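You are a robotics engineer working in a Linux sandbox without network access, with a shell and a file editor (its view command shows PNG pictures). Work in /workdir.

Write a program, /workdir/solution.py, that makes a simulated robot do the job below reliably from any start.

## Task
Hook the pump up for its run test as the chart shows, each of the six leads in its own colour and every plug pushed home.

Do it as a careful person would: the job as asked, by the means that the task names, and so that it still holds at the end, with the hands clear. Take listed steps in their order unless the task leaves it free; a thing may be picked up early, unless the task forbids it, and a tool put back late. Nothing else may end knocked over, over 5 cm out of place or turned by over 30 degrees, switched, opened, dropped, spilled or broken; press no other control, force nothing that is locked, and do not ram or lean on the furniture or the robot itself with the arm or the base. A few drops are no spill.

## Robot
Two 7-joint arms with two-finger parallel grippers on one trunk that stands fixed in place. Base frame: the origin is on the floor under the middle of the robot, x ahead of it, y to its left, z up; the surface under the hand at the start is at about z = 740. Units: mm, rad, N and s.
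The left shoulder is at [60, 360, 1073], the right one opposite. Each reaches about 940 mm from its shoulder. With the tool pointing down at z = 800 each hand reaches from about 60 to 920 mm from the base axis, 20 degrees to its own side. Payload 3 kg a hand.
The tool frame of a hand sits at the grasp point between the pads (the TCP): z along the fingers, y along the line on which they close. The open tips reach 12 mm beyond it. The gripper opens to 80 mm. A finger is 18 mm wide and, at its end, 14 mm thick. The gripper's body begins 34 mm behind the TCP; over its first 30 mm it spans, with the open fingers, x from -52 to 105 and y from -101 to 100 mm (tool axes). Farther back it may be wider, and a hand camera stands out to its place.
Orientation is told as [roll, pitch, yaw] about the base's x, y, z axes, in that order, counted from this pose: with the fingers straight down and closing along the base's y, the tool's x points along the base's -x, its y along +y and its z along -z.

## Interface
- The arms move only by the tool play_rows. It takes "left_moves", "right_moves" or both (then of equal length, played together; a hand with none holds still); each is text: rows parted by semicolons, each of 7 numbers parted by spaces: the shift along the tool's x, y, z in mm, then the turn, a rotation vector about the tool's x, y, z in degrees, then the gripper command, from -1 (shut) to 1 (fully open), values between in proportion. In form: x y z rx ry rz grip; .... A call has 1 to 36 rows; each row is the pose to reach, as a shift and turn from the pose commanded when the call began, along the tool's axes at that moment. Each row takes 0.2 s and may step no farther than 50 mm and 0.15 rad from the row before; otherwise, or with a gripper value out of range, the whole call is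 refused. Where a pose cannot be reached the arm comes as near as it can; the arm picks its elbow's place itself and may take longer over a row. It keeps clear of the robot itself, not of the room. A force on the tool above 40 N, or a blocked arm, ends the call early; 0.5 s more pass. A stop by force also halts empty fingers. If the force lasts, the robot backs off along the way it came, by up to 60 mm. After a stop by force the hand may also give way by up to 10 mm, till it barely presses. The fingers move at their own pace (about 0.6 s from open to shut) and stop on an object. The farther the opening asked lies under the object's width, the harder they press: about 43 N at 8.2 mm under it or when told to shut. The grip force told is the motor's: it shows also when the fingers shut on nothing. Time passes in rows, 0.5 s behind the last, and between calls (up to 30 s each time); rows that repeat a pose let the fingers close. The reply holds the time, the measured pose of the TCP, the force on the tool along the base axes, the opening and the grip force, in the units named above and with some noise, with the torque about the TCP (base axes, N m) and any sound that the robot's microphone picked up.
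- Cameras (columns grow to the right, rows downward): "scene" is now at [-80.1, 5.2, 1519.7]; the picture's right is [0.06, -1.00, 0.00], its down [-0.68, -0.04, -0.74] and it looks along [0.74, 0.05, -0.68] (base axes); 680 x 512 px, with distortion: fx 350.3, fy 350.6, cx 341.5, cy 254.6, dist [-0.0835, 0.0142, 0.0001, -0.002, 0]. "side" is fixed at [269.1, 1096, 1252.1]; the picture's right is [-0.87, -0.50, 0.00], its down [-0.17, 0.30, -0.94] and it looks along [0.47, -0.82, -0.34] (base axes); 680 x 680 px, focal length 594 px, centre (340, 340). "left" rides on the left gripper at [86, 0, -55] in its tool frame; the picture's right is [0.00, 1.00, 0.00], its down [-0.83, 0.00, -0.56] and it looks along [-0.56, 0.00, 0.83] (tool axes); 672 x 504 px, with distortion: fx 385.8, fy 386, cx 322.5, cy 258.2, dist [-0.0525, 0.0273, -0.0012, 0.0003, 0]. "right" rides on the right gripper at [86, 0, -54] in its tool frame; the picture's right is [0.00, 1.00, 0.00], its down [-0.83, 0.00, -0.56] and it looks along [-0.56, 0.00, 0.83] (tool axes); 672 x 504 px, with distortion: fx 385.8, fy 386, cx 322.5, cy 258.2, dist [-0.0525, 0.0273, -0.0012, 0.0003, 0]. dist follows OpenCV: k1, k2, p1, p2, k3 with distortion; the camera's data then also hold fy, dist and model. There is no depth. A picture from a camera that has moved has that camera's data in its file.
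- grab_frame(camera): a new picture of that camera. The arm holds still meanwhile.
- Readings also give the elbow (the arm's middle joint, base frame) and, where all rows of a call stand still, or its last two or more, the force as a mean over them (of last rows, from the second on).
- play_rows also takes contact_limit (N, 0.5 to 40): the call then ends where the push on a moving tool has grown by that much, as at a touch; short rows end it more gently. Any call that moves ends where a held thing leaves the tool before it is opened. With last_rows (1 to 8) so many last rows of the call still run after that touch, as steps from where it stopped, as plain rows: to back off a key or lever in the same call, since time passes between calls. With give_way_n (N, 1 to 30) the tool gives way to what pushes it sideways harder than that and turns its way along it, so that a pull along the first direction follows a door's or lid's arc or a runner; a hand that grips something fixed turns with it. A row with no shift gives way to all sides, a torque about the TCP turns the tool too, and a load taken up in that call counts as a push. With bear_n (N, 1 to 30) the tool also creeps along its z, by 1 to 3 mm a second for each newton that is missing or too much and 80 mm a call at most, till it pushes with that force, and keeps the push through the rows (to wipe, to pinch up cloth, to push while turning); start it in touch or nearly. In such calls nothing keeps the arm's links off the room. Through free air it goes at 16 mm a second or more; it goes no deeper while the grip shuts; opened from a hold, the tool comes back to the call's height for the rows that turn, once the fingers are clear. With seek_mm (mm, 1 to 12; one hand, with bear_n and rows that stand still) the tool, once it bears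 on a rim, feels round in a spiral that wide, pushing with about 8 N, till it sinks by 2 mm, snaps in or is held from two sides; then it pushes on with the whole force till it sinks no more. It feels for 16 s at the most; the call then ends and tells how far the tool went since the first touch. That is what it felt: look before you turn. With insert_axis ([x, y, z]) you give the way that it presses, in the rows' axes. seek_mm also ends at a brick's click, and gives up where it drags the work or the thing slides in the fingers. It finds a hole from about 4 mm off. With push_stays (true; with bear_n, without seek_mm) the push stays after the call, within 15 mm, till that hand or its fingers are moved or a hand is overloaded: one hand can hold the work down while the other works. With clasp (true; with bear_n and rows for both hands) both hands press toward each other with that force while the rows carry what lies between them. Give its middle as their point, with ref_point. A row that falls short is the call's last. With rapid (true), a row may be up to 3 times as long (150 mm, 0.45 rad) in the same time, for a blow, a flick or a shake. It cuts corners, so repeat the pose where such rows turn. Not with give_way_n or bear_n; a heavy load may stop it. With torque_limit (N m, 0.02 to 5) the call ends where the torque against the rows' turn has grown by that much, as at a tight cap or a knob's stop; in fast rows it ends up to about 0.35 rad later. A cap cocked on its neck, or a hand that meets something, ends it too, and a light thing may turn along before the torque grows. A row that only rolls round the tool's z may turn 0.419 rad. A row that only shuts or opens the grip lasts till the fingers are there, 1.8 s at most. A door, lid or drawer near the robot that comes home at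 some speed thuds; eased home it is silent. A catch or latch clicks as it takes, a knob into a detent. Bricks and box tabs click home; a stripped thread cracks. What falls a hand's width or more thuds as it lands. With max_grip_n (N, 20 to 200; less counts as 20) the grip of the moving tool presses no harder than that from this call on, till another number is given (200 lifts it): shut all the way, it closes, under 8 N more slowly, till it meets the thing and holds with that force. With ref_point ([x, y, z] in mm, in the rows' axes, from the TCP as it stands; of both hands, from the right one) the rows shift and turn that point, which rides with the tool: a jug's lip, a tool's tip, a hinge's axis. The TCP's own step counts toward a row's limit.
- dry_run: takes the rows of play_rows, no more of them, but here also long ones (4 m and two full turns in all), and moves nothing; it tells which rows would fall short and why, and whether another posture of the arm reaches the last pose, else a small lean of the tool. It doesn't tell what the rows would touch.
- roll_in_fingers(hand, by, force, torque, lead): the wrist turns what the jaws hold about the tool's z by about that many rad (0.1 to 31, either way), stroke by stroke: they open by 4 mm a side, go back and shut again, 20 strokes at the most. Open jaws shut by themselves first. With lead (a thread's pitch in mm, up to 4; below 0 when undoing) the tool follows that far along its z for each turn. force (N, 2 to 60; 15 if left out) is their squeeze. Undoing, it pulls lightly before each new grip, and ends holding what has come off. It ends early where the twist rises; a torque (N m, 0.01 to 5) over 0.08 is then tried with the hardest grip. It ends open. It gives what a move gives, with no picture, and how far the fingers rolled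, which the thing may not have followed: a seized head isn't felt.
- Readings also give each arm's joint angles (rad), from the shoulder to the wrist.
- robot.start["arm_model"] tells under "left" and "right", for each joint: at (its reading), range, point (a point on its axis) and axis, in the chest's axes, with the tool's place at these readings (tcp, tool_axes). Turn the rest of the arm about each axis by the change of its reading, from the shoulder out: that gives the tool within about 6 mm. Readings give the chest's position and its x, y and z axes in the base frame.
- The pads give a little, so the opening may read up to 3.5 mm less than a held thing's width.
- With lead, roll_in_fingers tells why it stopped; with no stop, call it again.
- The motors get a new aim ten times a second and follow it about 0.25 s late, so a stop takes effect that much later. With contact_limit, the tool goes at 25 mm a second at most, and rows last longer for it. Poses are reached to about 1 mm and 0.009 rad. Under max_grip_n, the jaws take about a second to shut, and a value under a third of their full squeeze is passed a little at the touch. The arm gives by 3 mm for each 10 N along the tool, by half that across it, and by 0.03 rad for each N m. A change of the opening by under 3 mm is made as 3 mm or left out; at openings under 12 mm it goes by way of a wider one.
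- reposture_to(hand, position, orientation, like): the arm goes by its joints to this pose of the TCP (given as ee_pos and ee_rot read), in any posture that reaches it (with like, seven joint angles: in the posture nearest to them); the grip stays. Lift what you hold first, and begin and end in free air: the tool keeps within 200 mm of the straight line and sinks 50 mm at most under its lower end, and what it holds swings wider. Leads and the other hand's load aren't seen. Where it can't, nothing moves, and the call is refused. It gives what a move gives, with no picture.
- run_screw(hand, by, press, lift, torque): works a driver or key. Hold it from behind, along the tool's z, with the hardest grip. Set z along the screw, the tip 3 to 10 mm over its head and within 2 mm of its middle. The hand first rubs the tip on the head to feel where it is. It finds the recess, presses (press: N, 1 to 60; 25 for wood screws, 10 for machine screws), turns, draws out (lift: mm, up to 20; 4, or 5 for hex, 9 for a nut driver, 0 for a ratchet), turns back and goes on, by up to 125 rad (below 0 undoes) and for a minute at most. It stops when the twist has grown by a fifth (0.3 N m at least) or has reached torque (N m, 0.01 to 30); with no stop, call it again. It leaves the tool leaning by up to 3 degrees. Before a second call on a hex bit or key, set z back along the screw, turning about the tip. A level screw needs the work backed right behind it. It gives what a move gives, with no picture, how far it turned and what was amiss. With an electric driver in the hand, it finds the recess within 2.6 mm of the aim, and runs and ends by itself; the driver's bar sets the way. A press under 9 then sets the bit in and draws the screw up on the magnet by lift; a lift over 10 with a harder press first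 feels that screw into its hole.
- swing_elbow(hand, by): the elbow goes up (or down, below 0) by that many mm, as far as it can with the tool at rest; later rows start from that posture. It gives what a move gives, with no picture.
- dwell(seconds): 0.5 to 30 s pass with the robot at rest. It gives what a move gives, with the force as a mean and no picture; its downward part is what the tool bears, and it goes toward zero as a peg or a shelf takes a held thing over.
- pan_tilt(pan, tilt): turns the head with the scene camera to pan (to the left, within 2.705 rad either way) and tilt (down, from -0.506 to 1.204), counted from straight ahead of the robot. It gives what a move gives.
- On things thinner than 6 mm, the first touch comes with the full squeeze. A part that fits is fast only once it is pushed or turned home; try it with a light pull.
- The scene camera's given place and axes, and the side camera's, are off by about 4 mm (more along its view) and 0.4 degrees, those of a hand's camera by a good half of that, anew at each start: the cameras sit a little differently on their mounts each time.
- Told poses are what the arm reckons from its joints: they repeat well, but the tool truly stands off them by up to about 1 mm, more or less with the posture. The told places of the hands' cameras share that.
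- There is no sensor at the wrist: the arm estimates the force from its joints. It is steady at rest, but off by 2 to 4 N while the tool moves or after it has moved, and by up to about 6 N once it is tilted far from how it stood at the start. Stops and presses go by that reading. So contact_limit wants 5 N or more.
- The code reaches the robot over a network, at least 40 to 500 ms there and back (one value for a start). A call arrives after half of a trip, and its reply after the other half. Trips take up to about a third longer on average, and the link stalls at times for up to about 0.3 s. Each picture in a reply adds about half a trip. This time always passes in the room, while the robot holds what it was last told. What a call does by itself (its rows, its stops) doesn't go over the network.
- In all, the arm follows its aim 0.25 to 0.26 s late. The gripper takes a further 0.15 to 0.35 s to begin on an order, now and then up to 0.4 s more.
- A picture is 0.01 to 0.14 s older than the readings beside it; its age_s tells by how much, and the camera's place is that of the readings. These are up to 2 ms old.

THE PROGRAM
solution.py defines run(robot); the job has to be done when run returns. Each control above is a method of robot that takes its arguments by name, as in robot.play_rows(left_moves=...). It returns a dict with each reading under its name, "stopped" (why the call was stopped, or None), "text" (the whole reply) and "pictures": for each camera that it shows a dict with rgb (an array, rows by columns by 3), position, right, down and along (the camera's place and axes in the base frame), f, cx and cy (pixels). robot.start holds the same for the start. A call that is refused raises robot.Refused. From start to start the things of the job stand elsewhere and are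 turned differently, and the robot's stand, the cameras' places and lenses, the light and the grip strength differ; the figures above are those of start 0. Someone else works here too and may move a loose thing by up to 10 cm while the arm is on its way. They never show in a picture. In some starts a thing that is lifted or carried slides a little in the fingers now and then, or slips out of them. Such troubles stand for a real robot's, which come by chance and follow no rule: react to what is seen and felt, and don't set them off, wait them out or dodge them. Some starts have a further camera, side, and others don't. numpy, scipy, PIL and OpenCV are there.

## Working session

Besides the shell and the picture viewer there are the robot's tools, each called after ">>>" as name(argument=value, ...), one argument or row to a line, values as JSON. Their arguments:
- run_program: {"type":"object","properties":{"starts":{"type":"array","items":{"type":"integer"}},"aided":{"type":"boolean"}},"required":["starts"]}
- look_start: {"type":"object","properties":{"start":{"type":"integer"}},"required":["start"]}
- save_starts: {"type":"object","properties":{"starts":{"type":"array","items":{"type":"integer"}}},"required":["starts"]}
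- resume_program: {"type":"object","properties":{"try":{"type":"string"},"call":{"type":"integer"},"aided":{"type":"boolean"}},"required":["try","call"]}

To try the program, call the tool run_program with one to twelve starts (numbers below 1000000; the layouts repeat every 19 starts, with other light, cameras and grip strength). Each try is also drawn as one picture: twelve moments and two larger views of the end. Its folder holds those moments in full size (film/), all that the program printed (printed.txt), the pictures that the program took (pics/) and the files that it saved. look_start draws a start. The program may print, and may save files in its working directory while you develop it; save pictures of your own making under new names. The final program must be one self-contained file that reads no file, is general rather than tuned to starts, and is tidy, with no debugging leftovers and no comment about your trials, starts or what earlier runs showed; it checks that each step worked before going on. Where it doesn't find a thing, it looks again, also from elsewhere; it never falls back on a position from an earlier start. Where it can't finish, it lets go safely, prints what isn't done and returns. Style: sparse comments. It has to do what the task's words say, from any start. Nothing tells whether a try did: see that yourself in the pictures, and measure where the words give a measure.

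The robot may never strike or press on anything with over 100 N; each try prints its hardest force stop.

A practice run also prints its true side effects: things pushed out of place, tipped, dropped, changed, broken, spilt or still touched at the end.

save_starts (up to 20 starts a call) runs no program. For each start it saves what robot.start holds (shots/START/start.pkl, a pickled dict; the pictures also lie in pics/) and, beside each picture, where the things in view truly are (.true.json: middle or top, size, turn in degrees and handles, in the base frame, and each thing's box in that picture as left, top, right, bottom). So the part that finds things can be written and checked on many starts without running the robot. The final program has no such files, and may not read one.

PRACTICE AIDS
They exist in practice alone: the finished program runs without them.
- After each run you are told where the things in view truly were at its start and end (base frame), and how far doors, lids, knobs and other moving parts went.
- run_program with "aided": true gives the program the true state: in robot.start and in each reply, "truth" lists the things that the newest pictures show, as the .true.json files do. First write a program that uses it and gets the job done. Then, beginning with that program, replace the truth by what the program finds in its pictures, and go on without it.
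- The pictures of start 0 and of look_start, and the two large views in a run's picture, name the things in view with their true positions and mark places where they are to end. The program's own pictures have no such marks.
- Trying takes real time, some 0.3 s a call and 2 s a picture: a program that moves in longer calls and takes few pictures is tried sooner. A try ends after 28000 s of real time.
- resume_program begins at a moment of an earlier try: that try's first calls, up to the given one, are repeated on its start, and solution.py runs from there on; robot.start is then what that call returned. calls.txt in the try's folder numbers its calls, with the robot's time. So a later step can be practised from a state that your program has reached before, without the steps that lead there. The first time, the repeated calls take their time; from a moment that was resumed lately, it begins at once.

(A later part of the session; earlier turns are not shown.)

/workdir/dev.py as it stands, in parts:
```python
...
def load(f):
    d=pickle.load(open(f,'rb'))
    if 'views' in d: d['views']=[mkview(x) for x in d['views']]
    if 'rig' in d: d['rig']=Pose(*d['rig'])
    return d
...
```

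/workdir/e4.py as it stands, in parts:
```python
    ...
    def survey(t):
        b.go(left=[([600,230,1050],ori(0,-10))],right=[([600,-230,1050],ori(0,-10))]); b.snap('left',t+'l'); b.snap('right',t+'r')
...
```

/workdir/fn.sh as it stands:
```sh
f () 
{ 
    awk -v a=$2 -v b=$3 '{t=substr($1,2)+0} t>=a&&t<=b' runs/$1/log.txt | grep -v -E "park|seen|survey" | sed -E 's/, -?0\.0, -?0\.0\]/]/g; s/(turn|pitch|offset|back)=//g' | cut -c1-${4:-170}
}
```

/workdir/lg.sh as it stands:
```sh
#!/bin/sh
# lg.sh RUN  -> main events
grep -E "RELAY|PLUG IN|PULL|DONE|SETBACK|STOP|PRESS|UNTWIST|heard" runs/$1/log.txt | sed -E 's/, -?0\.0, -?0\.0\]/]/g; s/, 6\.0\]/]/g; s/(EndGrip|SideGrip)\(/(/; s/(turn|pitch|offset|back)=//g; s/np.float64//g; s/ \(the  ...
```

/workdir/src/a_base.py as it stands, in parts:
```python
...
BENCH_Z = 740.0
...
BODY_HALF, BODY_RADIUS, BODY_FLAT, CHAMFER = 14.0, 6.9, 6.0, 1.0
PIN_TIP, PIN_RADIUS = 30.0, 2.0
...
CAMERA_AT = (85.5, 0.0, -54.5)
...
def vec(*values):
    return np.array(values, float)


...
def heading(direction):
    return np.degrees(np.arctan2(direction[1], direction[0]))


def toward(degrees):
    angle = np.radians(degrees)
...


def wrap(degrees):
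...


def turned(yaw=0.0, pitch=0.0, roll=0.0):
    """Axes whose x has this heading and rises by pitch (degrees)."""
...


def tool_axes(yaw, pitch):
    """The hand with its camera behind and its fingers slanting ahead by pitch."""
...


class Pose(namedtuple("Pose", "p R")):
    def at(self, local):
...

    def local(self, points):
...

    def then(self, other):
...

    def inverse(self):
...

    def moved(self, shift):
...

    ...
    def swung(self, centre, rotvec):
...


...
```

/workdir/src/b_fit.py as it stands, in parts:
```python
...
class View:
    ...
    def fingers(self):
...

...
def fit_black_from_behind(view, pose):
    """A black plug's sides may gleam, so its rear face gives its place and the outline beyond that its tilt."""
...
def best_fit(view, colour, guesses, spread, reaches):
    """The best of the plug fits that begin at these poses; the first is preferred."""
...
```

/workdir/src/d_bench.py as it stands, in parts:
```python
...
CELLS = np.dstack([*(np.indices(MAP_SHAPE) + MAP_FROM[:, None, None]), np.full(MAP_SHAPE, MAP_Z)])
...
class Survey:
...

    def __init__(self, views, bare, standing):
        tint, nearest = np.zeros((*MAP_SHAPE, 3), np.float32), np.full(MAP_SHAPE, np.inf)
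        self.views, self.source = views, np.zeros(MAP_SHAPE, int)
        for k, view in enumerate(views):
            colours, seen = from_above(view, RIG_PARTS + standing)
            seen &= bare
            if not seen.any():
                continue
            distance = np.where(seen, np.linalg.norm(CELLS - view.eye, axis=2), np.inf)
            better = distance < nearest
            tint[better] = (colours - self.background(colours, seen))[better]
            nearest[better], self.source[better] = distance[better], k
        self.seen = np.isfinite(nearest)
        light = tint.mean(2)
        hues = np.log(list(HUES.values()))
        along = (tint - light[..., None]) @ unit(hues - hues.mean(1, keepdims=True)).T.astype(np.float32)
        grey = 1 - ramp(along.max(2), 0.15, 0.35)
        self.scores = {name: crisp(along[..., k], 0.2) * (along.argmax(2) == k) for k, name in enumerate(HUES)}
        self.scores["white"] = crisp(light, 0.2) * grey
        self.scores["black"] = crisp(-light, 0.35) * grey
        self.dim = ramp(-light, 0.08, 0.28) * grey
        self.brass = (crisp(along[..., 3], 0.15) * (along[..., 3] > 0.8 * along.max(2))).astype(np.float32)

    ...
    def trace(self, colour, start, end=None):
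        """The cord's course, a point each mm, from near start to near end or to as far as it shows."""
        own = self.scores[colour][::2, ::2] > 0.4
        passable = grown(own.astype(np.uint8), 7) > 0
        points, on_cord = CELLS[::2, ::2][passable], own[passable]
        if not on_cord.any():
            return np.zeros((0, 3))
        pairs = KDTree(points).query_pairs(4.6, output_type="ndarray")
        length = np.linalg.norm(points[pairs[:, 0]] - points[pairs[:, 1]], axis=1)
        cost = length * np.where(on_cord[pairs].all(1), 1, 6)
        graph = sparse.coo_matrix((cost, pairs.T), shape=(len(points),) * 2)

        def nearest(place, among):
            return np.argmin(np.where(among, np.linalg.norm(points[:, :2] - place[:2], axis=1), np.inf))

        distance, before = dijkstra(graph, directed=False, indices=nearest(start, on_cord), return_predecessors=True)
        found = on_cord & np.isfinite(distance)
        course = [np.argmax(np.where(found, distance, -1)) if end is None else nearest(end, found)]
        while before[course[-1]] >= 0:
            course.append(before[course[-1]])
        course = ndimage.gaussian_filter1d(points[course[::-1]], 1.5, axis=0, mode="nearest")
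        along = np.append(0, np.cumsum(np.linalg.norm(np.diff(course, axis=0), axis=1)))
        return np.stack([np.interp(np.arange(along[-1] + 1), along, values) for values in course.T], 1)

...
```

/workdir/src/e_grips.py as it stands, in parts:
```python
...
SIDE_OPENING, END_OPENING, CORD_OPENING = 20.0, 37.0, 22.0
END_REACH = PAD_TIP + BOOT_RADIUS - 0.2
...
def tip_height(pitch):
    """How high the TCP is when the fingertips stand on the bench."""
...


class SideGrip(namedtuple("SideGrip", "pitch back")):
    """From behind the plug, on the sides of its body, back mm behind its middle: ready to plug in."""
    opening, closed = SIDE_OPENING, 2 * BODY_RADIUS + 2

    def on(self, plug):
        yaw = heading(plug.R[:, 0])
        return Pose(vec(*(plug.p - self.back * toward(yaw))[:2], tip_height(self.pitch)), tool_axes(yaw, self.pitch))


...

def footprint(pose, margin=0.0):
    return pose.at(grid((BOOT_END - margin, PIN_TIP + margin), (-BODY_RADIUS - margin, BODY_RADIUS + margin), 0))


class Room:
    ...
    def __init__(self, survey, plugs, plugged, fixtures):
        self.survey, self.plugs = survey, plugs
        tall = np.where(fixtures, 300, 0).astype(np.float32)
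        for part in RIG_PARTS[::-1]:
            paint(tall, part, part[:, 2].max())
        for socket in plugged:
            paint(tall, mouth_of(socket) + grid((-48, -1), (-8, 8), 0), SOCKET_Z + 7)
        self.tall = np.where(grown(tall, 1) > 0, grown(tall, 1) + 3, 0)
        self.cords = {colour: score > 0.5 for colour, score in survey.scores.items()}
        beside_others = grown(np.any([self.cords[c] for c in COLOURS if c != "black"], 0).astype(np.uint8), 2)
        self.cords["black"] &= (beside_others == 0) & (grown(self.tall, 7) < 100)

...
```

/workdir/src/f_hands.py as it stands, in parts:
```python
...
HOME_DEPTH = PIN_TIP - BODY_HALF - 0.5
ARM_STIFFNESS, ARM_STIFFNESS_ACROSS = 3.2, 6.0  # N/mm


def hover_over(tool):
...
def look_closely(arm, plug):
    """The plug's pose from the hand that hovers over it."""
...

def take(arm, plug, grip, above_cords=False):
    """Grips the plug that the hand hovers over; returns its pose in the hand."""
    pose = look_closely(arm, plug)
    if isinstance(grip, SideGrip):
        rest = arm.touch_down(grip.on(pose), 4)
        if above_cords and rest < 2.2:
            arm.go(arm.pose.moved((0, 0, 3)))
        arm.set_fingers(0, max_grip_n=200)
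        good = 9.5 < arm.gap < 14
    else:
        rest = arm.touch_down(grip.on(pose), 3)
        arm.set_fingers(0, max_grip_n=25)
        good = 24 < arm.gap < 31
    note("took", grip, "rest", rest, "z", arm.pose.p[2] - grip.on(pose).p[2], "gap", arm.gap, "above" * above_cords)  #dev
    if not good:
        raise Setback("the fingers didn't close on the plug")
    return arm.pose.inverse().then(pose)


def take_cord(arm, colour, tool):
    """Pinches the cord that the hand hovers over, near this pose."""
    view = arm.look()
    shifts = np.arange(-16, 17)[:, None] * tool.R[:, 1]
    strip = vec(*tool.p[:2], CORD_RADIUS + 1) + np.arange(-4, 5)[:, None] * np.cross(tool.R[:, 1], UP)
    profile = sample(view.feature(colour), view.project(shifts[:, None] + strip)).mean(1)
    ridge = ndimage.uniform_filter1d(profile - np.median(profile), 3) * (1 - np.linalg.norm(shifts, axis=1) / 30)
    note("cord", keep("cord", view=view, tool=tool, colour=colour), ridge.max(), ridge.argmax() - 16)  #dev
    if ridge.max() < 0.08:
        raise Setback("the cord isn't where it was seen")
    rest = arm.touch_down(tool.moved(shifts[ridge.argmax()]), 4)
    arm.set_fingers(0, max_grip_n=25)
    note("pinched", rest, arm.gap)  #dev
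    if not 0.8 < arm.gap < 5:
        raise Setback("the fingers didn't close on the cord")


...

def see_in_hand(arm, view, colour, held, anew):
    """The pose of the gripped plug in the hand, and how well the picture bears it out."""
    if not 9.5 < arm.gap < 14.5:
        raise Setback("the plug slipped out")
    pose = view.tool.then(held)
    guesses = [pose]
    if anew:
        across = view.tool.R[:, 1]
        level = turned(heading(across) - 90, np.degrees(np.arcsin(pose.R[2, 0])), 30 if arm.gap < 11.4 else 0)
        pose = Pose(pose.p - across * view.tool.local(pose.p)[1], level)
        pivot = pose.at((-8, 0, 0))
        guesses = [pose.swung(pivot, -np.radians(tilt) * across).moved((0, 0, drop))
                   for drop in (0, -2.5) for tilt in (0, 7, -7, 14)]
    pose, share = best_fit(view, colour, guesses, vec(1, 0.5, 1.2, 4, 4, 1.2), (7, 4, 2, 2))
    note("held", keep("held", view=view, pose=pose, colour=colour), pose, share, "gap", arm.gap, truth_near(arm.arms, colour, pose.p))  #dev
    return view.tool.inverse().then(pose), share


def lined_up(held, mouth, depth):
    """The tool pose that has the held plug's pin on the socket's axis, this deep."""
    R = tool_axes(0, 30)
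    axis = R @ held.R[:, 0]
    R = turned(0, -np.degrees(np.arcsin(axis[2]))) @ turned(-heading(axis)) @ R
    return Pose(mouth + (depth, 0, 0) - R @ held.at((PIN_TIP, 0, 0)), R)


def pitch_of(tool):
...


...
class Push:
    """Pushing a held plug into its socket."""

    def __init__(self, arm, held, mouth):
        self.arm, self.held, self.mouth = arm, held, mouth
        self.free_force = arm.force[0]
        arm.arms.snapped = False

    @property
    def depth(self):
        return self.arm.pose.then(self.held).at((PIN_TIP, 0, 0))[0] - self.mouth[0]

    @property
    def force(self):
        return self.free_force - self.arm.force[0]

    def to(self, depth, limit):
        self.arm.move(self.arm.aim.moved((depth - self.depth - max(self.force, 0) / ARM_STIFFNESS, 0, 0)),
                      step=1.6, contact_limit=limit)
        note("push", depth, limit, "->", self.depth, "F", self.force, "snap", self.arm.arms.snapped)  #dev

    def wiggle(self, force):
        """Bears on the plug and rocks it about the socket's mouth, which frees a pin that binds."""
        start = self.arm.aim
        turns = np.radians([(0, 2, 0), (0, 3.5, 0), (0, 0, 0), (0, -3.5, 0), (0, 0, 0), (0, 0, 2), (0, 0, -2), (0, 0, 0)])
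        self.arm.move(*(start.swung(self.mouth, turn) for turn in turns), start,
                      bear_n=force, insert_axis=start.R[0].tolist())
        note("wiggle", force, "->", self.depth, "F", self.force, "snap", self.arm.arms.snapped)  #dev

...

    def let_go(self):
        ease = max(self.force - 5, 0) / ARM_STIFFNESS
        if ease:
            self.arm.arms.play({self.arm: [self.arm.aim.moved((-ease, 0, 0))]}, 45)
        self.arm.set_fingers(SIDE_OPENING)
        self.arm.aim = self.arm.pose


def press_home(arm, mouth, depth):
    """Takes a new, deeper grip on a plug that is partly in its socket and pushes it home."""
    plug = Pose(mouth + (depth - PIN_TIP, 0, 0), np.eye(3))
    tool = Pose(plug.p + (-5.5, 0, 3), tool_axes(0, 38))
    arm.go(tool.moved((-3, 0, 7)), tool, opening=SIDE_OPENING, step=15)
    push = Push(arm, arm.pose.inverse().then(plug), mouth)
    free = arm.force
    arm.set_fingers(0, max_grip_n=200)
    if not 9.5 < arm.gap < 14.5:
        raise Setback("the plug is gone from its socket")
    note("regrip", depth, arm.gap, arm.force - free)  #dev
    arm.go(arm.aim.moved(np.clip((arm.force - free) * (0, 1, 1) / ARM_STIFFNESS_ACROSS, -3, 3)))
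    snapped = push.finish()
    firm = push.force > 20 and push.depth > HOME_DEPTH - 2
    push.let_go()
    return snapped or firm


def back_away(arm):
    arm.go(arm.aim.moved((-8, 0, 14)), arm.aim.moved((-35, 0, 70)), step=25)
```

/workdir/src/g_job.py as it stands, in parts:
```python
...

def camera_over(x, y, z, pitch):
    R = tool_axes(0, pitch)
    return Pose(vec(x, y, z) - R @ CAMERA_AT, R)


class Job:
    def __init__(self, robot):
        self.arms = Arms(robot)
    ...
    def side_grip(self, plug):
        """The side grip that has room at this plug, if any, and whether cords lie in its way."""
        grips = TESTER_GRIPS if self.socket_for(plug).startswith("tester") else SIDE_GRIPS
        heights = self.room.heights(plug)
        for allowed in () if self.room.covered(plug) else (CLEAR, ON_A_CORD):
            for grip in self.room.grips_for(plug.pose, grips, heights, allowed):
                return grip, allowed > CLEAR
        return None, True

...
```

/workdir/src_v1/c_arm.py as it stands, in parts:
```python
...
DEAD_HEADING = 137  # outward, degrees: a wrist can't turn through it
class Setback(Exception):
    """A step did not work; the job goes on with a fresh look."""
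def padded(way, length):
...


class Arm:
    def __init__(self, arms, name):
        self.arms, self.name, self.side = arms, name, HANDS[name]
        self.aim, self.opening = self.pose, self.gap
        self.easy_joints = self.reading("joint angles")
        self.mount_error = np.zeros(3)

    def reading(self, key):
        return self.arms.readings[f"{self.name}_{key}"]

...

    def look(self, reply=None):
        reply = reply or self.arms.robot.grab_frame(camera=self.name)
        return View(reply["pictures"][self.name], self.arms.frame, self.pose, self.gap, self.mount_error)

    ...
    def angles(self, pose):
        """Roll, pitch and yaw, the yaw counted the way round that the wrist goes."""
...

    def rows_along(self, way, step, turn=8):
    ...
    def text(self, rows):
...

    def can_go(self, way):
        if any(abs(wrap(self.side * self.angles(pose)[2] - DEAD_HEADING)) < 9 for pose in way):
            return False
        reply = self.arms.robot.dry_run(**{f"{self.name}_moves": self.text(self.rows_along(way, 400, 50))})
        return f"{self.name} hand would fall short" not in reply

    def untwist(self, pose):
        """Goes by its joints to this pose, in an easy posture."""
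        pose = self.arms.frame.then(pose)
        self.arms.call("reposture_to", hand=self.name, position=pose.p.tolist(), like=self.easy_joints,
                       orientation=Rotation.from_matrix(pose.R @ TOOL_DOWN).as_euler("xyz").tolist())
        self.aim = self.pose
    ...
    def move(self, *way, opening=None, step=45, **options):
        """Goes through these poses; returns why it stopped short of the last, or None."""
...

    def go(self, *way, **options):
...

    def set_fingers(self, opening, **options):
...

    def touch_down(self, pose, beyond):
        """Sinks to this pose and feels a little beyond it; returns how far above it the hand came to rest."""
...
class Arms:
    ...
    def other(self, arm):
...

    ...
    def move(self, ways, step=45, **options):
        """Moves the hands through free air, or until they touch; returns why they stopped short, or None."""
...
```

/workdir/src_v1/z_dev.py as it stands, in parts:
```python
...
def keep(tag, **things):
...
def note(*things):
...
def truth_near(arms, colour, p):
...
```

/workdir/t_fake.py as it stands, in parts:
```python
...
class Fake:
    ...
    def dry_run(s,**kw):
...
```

```bash
cd /workdir
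cp -r src src_v2
python3 - <<'E'
import re
def sub(path, old, new):
    s=open(path).read(); assert s.count(old)==1,(path,old,s.count(old)); open(path,'w').write(s.replace(old,new))
# ---- arm
sub('src/c_arm.py','''    def can_go(self, way):
        if any(abs(wrap(self.side * self.angles(pose)[2] - DEAD_HEADING)) < 9 for pose in way):
            return False
        reply = self.arms.robot.dry_run(**{f"{self.name}_moves": self.text(self.rows_along(way, 400, 50))})
        return f"{self.name} hand would fall short" not in reply
''','''    def can_go(self, way):
        """Whether the arm could follow this way with the other one at rest."""
        if any(abs(wrap(self.side * self.angles(pose)[2] - DEAD_HEADING)) < 9 for pose in way):
            return False
        idle = self.arms.other(self)
        aside = idle.rows_along([idle.rest], 400, 50)
        rows = [self.aim] * len(aside) + self.rows_along(way, 400, 50)
        reply = self.arms.robot.dry_run(**{f"{self.name}_moves": self.text(rows),
                                           f"{idle.name}_moves": idle.text(padded(aside, len(rows)))})
        return f"{self.name} hand would fall short" not in reply
''')
sub('src/c_arm.py','''    def look(self, reply=None):''','''    @property
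    def rest(self):
        return self.arms.frame.inverse().then(camera_over(385, 450 * self.side, BENCH_Z + 400, 0))

    def look(self, reply=None):''')
sub('src/c_arm.py','''class Arm:
''','''def camera_over(x, y, z, pitch):
    R = tool_axes(0, pitch)
    return Pose(vec(x, y, z) - R @ CAMERA_AT, R)


class Arm:
''')
# ---- bench
sub('src/d_bench.py','''    def __init__(self, views, bare, standing):
        tint,''','''    def __init__(self, views, fixtures, edge, standing):
        self.on_bench = CELLS[..., 0] > edge + 3
        tint,''')
sub('src/d_bench.py','''            seen &= bare
''','''            seen &= ~fixtures & (CELLS[..., 0] > edge - 18)
''')
sub('src/d_bench.py','''        own = self.scores[colour][::2, ::2] > 0.4
''','''        own = ((self.scores[colour] > 0.4) & self.on_bench)[::2, ::2]
''')
# ---- grips
s=open('src/e_grips.py').read()
a=s.index('class SideGrip'); b=s.index('def footprint')
s=s[:a]+'''class SideGrip(namedtuple("SideGrip", "turn pitch back")):
    """Along the plug, on the sides of its body, back mm behind its middle."""
    opening, closed, squeeze, gaps = SIDE_OPENING, 2 * BODY_RADIUS + 2, 200, (9.5, 14.5)

    def on(self, plug):
        yaw = heading(plug.R[:, 0])
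        place = plug.p - self.back * toward(yaw)
        return Pose(vec(*place[:2], tip_height(self.pitch)), tool_axes(yaw + self.turn, self.pitch))


class CordGrip(SideGrip):
    """On the cord, just behind the plug."""
    opening, closed, squeeze, gaps = 17.0, 11.0, 25, (0.8, 5)


class EndGrip(namedtuple("EndGrip", "turn pitch offset")):
    """Across the plug, on the ends of its body above pin and boot: works close to the boxes."""
    opening, closed, squeeze, gaps = END_OPENING, 2 * BODY_HALF, 25, (24, 31)

    def on(self, plug):
        R = tool_axes(heading(plug.R[:, 0]) + self.turn, self.pitch)
        return Pose(plug.p - R @ vec(self.offset, 0, END_REACH), R)


# Grips to plug in with. The tester is tall enough to meet the hand's rear block, unless the hand leans back further.
PLUGGING_GRIPS = [SideGrip(0, 29, 8), SideGrip(0, 26, 8)]
TESTER_GRIPS = [SideGrip(0, 33, 11), SideGrip(0, 30, 8), SideGrip(0, 27, 10)]

# Grips that only carry.
END_GRIPS = [EndGrip(side * 90 + skew, pitch, offset) for skew in (0, -6, 6, -12, 12)
             for pitch, offset in ((30, 4), (31, 0), (34, -3), (35.3, -5)) for side in (1, -1)]
TOP_GRIPS = [SideGrip(turn, pitch, back) for back in (0, -7, 7) for pitch in (0, 22) for turn in (0, 180)]
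CORD_GRIPS = [CordGrip(turn, pitch, 33) for pitch in (0, 22) for turn in (0, 180)]


'''+s[b:]
s=s.replace('''{colour: score > 0.5 for colour, score in survey.scores.items()}''','''{colour: (score > 0.5) & survey.on_bench for colour, score in survey.scores.items()}''')
open('src/e_grips.py','w').write(s)
# ---- hands
s=open('src/f_hands.py').read()
a=s.index('def take(arm'); b=s.index('def take_cord')
s=s[:a]+'''def holds(arm, grip):
    return grip.gaps[0] < arm.gap < grip.gaps[1]


def take(arm, plug, grip, above_cords=False):
    """Grips the plug that the hand hovers over; returns its pose in the hand."""
    pose = look_closely(arm, plug)
    rest = arm.touch_down(grip.on(pose), 3 if isinstance(grip, EndGrip) else 4)
    if above_cords and rest < 2.2:
        arm.go(arm.pose.moved((0, 0, 3)))
    arm.set_fingers(0, max_grip_n=grip.squeeze)
    note("took", grip, "rest", rest, "z", arm.pose.p[2] - grip.on(pose).p[2], "gap", arm.gap, "above" * above_cords)  #dev
    if not holds(arm, grip):
        raise Setback("the fingers didn't close on the plug")
    return arm.pose.inverse().then(pose)


'''+s[b:]
s=s.replace('''    arm.set_fingers(0, max_grip_n=25)
    note("pinched", rest, arm.gap)  #dev
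    if not 0.8 < arm.gap < 5:''','''    arm.set_fingers(0, max_grip_n=CordGrip.squeeze)
    note("pinched", arm.pose.p[2] - tool.p[2], arm.gap)  #dev
    if not holds(arm, CordGrip):''').replace("    rest = arm.touch_down(tool.moved(shifts","    arm.touch_down(tool.moved(shifts")
a=s.index('def see_in_hand'); b=s.index('def lined_up')
s=s[:a]+'''def see_in_hand(arm, view, colour, held, anew):
    """The pose of the gripped plug in the hand, or None if the picture doesn't show it well."""
    if not holds(arm, SideGrip):
        raise Setback("the plug slipped out")
    pose = view.tool.then(held)
    guesses = [pose]
    if anew:
        across = view.tool.R[:, 1]
        level = turned(heading(across) - 90, np.degrees(np.arcsin(pose.R[2, 0])), 30 if arm.gap < 11.4 else 0)
        pose = Pose(pose.p - across * view.tool.local(pose.p)[1], level)
        pivot = pose.at((-8, 0, 0))
        guesses = [pose.swung(pivot, -np.radians(tilt) * across).moved((0, 0, drop))
                   for drop in (0, -2.5) for tilt in (0, 7, -7, 14)]
    if colour == "black":
        pose, share = fit_black_from_behind(view, pose)
    else:
        pose, share = best_fit(view, colour, guesses, vec(1, 0.5, 1.2, 4, 4, 1.2), (7, 4, 2, 2))
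    note("held", keep("held", view=view, pose=pose, colour=colour), pose, share, "gap", arm.gap, truth_near(arm.arms, colour, pose.p))  #dev
    return view.tool.inverse().then(pose) if share > (0.55 if colour == "black" else 0.42) else None


def sits_well(held):
    return held is not None and 19 < pitch_of(lined_up(held, np.zeros(3), 0)) < 42


'''+s[b:]
a=s.index('    def wiggle('); b=s.index('    def let_go')
s=s[:a]+'''    def bear(self, force, turns=((0, 0, 0),) * 9, **options):
        """Bears on the plug with this force, turning it about the socket's mouth by these angles."""
        start = self.arm.aim
        self.arm.move(*(start.swung(self.mouth, turn) for turn in np.radians(turns)),
                      bear_n=force, insert_axis=start.R[0].tolist(), **options)
        note("bear", force, options, "->", self.depth, "F", self.force, self.arm.force, "snap", self.arm.arms.snapped)  #dev

    def start(self, depth):
        """Gets the pin into the hole; tells whether it is in."""
        self.to(depth, 9)
        if 1 < self.depth < depth - 4:
            self.bear(9, ROCKING)
        return self.depth > 4.5

    def finish(self):
        """Pushes the plug home, harder and harder till it snaps in or slides in the fingers."""
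        self.to(HOME_DEPTH + 5, 30)
        for force in (14, 22, 30):
            if not self.arm.arms.snapped and self.force < force - 3 and self.depth < HOME_DEPTH + 2.5:
                self.bear(force, give_way_n=2)
        if not self.arm.arms.snapped and self.depth < HOME_DEPTH - 2:
            self.bear(24, ROCKING)
        return self.arm.arms.snapped

'''+s[b:]
s=s.replace('''ARM_STIFFNESS, ARM_STIFFNESS_ACROSS = 3.2, 6.0  # N/mm
''','''ARM_STIFFNESS, ARM_STIFFNESS_ACROSS = 3.2, 6.0  # N/mm
ROCKING = [(0, pitch, yaw) for pitch, yaw in ((2, 0), (3.5, 0), (0, 0), (-3.5, 0), (0, 0), (0, 2), (0, -2), (0, 0), (0, 0))]
''')
a=s.index('def press_home'); b=s.index('def back_away')
s=s[:a]+'''def press_home(arm, mouth, depth):
    """Takes a deep grip on a plug in its socket and pushes; tells whether it snapped in, None if there is no plug."""
    plug = Pose(mouth + (depth - PIN_TIP, 0, 0), np.eye(3))
    tool = Pose(plug.p + (-5.5, 0, 3), tool_axes(0, 38))
    arm.go(tool.moved((-3, 0, 7)), tool, opening=SIDE_OPENING, step=15)
    push = Push(arm, arm.pose.inverse().then(plug), mouth)
    free = arm.force
    arm.set_fingers(0, max_grip_n=SideGrip.squeeze)
    note("regrip", depth, arm.gap, arm.force - free)  #dev
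    snapped = None
    if holds(arm, SideGrip):
        arm.go(arm.aim.moved(np.clip((arm.force - free) * (0, 1, 1) / ARM_STIFFNESS_ACROSS, -3, 3)))
        snapped = push.finish()
    push.let_go()
    return snapped


'''+s[b:]
open('src/f_hands.py','w').write(s)
E
./lg.sh 012_start4 170 | head -24; . ./fn.sh; f 012_start4 0 130 190 | head -40
```

```text
[10s c13] PULL yellow right pinch [-229.7, -44.9, 12.0][-61.0, -0.0, 180.0] tail 171.00 traced 481 to [-216.0, -112.0] 4.49 [-246.0, 68.0, 4.0]
[41s c29] RELAY white right [-50.6, -107.6][-98.8] to [-168.0, -96.0][-84.0] (90, 30, 4)
[66s c48] RELAY blue right [-61.6, -176.1][-85.9] to [-156.0, -204.0][-84.0] (90, 30, 4)
[91s c67] RELAY blue left [-57.1, 329.8][78.4] to [-120.0, 324.0][84.0] (-90, 30, 4)
[117s c86] RELAY red left [-47.5, 158.1][95.2] to [-174.0, 144.0][84.0] (-90, 30, 4)
[143s c105] RELAY red right [-16.2, -374.0][-76.8] to [-192.0, -384.0][-84.0] (90, 30, 4)
[169s c124] PULL yellow right pinch [-231.0, -141.5, 12.0][-57.0, -0.0, 180.0] tail 197.00 traced 327 to [-176.0, -432.0] 4.50 [-245.0, -92.3, 4.0]
[207s c140] PULL yellow right pinch [-226.8, -333.6, 12.0][-27.5, -0.0, 180.0] tail 421.00 traced 451 to [-120.0, -208.0] 7.56 [-246.0, -637.7, 4.0]
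[243s c156] RELAY black right [-97.3, -316.6][-70.3] to [-198.0, -300.0][-84.0] (84, 30, 4)
[253s c162]    STOP stopped in row 1 (right hand): the held thing left the tool
[254s c162] SETBACK the fingers didn't close on the plug
[262s c171] RELAY black right [-89.7, -317.8][-70.9] to [-198.0, -300.0][-84.0] (90, 30, 4)
[289s c190] PULL yellow right pinch [-230.1, -182.6, 12.0][52.0, -0.0, 180.0] tail 197.00 traced 215 to [-144.0, -400.0] 6.37 [-246.7, -231.7, 4.0]
[319s c200]    heard: thud
[326s c206] PULL yellow right pinch [-229.2, -280.2, 12.0][18.5, -0.0, 180.0] tail 496.00 traced 411 to [-120.0, -128.0] 9.32 [-246.0, -637.7, 4.0]
[365s c223] PULL yellow left pinch [-230.6, -169.2, 12.0][52.8, -0.0, 180.0] tail 212.00 traced 224 to [-168.0, -16.0] 4.29 [-244.7, -233.7, 4.0]
[400s c240] PLUG IN black pump Z2 right [-136.2, -326.8][-91.5] (29, 8) crowded
[430s c258] DONE pump Z2 True
[436s c265] PLUG IN black tester COM left [-160.3, 215.7][91.9] (33, 11) 
[468s c283] DONE tester COM True
[473s c290] PLUG IN red pump U1 right [-151.4, -399.5][-117.0] (29, 8) 
[502s c307] DONE pump U1 True
[508s c314] PLUG IN red tester L left [-163.0, 134.7][93.3] (33, 11) 
[543s c336] DONE tester L True
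[5s c6] rig [786.0, -1.8, 739.5][0.1] edge -244.00 [array([ 0.43488661,  0.71160586, -4.35007094]), array([1.2638727 , 3.18373184, 0.41120093])] 1
[10s c13] PULL yellow right pinch [-229.7, -44.9, 12.0][-61.0, -0.0, 180.0] tail 171.00 traced 481 to [-216.0, -112.0, 6.0] 4.49 [-246.0, 68.0, 4.0]
[17s c16] cord 3 1.52 0
[23s c19] pinched 0.75 2.90
[41s c29] RELAY white right [-50.6, -107.6, 6.0][-98.8] to [-168.0, -96.0, 6.0][-84.0] EndGrip(90, 30, 4)
[46s c32] close 5 [-52.0, -106.5, 6.6][-100.1, 0.2, -4.5] 0.96 [-0.8, -1.6, 0.6]
[52s c35] took EndGrip(90, 30, 4) rest -0.08 z 0.22 gap 26.80 
[66s c48] RELAY blue right [-61.6, -176.1, 6.0][-85.9] to [-156.0, -204.0, 6.0][-84.0] EndGrip(90, 30, 4)
[72s c51] close 7 [-63.2, -176.0, 7.2][-85.5, -0.5, 0.0] 0.99 [-0.2, -1.6, 1.2]
[77s c54] took EndGrip(90, 30, 4) rest -0.83 z -1.03 gap 26.90 
[91s c67] RELAY blue left [-57.1, 329.8, 6.0][78.4] to [-120.0, 324.0, 6.0][84.0] EndGrip(-90, 30, 4)
[96s c70] close 9 [-57.8, 330.2, 7.0][78.0, -0.4, -2.3] 0.97 [0.3, 0.8, 1.0]
[103s c73] took EndGrip(-90, 30, 4) rest -0.06 z 0.14 gap 26.90 
[117s c86] RELAY red left [-47.5, 158.1, 6.0][95.2] to [-174.0, 144.0, 6.0][84.0] EndGrip(-90, 30, 4)
[122s c89] close 11 [-48.4, 159.7, 6.7][95.1, -0.2, 1.8] 0.96 [1.7, 0.7, 0.7]
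[128s c92] took EndGrip(-90, 30, 4) rest -0.12 z 0.08 gap 26.90 
```

```bash
cd /workdir; cat t_look.py; grep survey runs/012_start4/log.txt | head -14 | cut -c1-60; python3 - <<'E'
import json,glob
for i in (4,10):
    for f in sorted(glob.glob(f'/workdir/shots/{i}/pics/*scene*.true.json')):
        d=json.load(open(f)); d=d if isinstance(d,list) else d.get('things',d)
        print(i,[(x['name'],x['centre'],x.get('yaw'),x.get('tilt')) for x in d if 'yellow' in x['name']])
E
```

```text
from dev import *
import re
def show(run,ns,out,cols=2,scale=1.0,crop=(130,1150)):
    ims=[]
    for n in ns:
        d=kept(run,n)
        standing=[mouth_of(s)+cuboid((-44,0),(-9,9),(-8,8)) for s in d['plugged']]
        sv=Survey(d['views'],~d['fixtures']&(CELLS[...,0]>d['edge']-18),standing)
        plugs=[p for c in COLOURS for p in sv.find_plugs(c,len([s for s in CHART[c] if s not in d['plugged']]))]
        im=draw_survey(sv,plugs)[70:350,crop[0]:crop[1]].copy()
        cv2.putText(im,str(n),(5,20),0,.7,(255,255,255),2)
        ims.append(im)
    while len(ims)%cols: ims.append(ims[0]*0)
    cv2.imwrite(out,cv2.resize(np.vstack([np.hstack(ims[i:i+cols]) for i in range(0,len(ims),cols)]),None,fx=scale,fy=scale,interpolation=cv2.INTER_AREA))
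def surveys(run): return [int(m) for m in re.findall(r'survey (\d+)',open(f'/workdir/runs/{run}/log.txt').read())]
if __name__=='__main__':
    run=sys.argv[1]; ns=surveys(run); a,b,c=map(int,sys.argv[2].split(':'))
    print(ns[a:b:c]); show(run,ns[a:b:c],'v/sv.png',2,0.8)
[10s c12] survey 2 11 loose 0 in
[41s c28] survey 4 10 loose 0 in
[66s c47] survey 6 10 loose 0 in
[91s c66] survey 8 10 loose 0 in
[117s c85] survey 10 10 loose 0 in
[143s c104] survey 12 10 loose 0 in
[169s c123] survey 14 10 loose 0 in
[207s c139] survey 16 11 loose 0 in
[243s c155] survey 18 11 loose 0 in
[262s c170] survey 20 11 loose 0 in
[289s c189] survey 22 11 loose 0 in
[326s c205] survey 24 11 loose 0 in
[365s c221] survey 26 11 loose 0 in
[400s c239] survey 28 11 loose 0 in
4 [('yellow test lead', [594.0, -158.0, 733.0], None, None), ('yellow test plug', [526.0, 7.0, 607.0], 14.0, 3), ('yellow test plug', [672.0, -415.0, 746.0], -171.0, 90)]
10 [('yellow test lead', [576.0, -53.0, 743.0], None, None), ('yellow test plug', [540.0, 221.0, 746.0], 22.0, 90), ('yellow test plug', [576.0, -332.0, 746.0], 179.0, 90)]
```

```bash
cd /workdir; sed -i "s/Survey(d\['views'\],~d\['fixtures'\]&(CELLS\[...,0\]>d\['edge'\]-18),standing)/Survey(d['views'],d['fixtures'],d['edge'],standing)/" t_look.py; sed -i 's/SIDE_GRIPS/PLUGGING_GRIPS/g' src/g_job.py; python3 t_look.py 012_start4 0:15:2
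```

```text
[2, 6, 10, 14, 18, 22, 26, 32]
```

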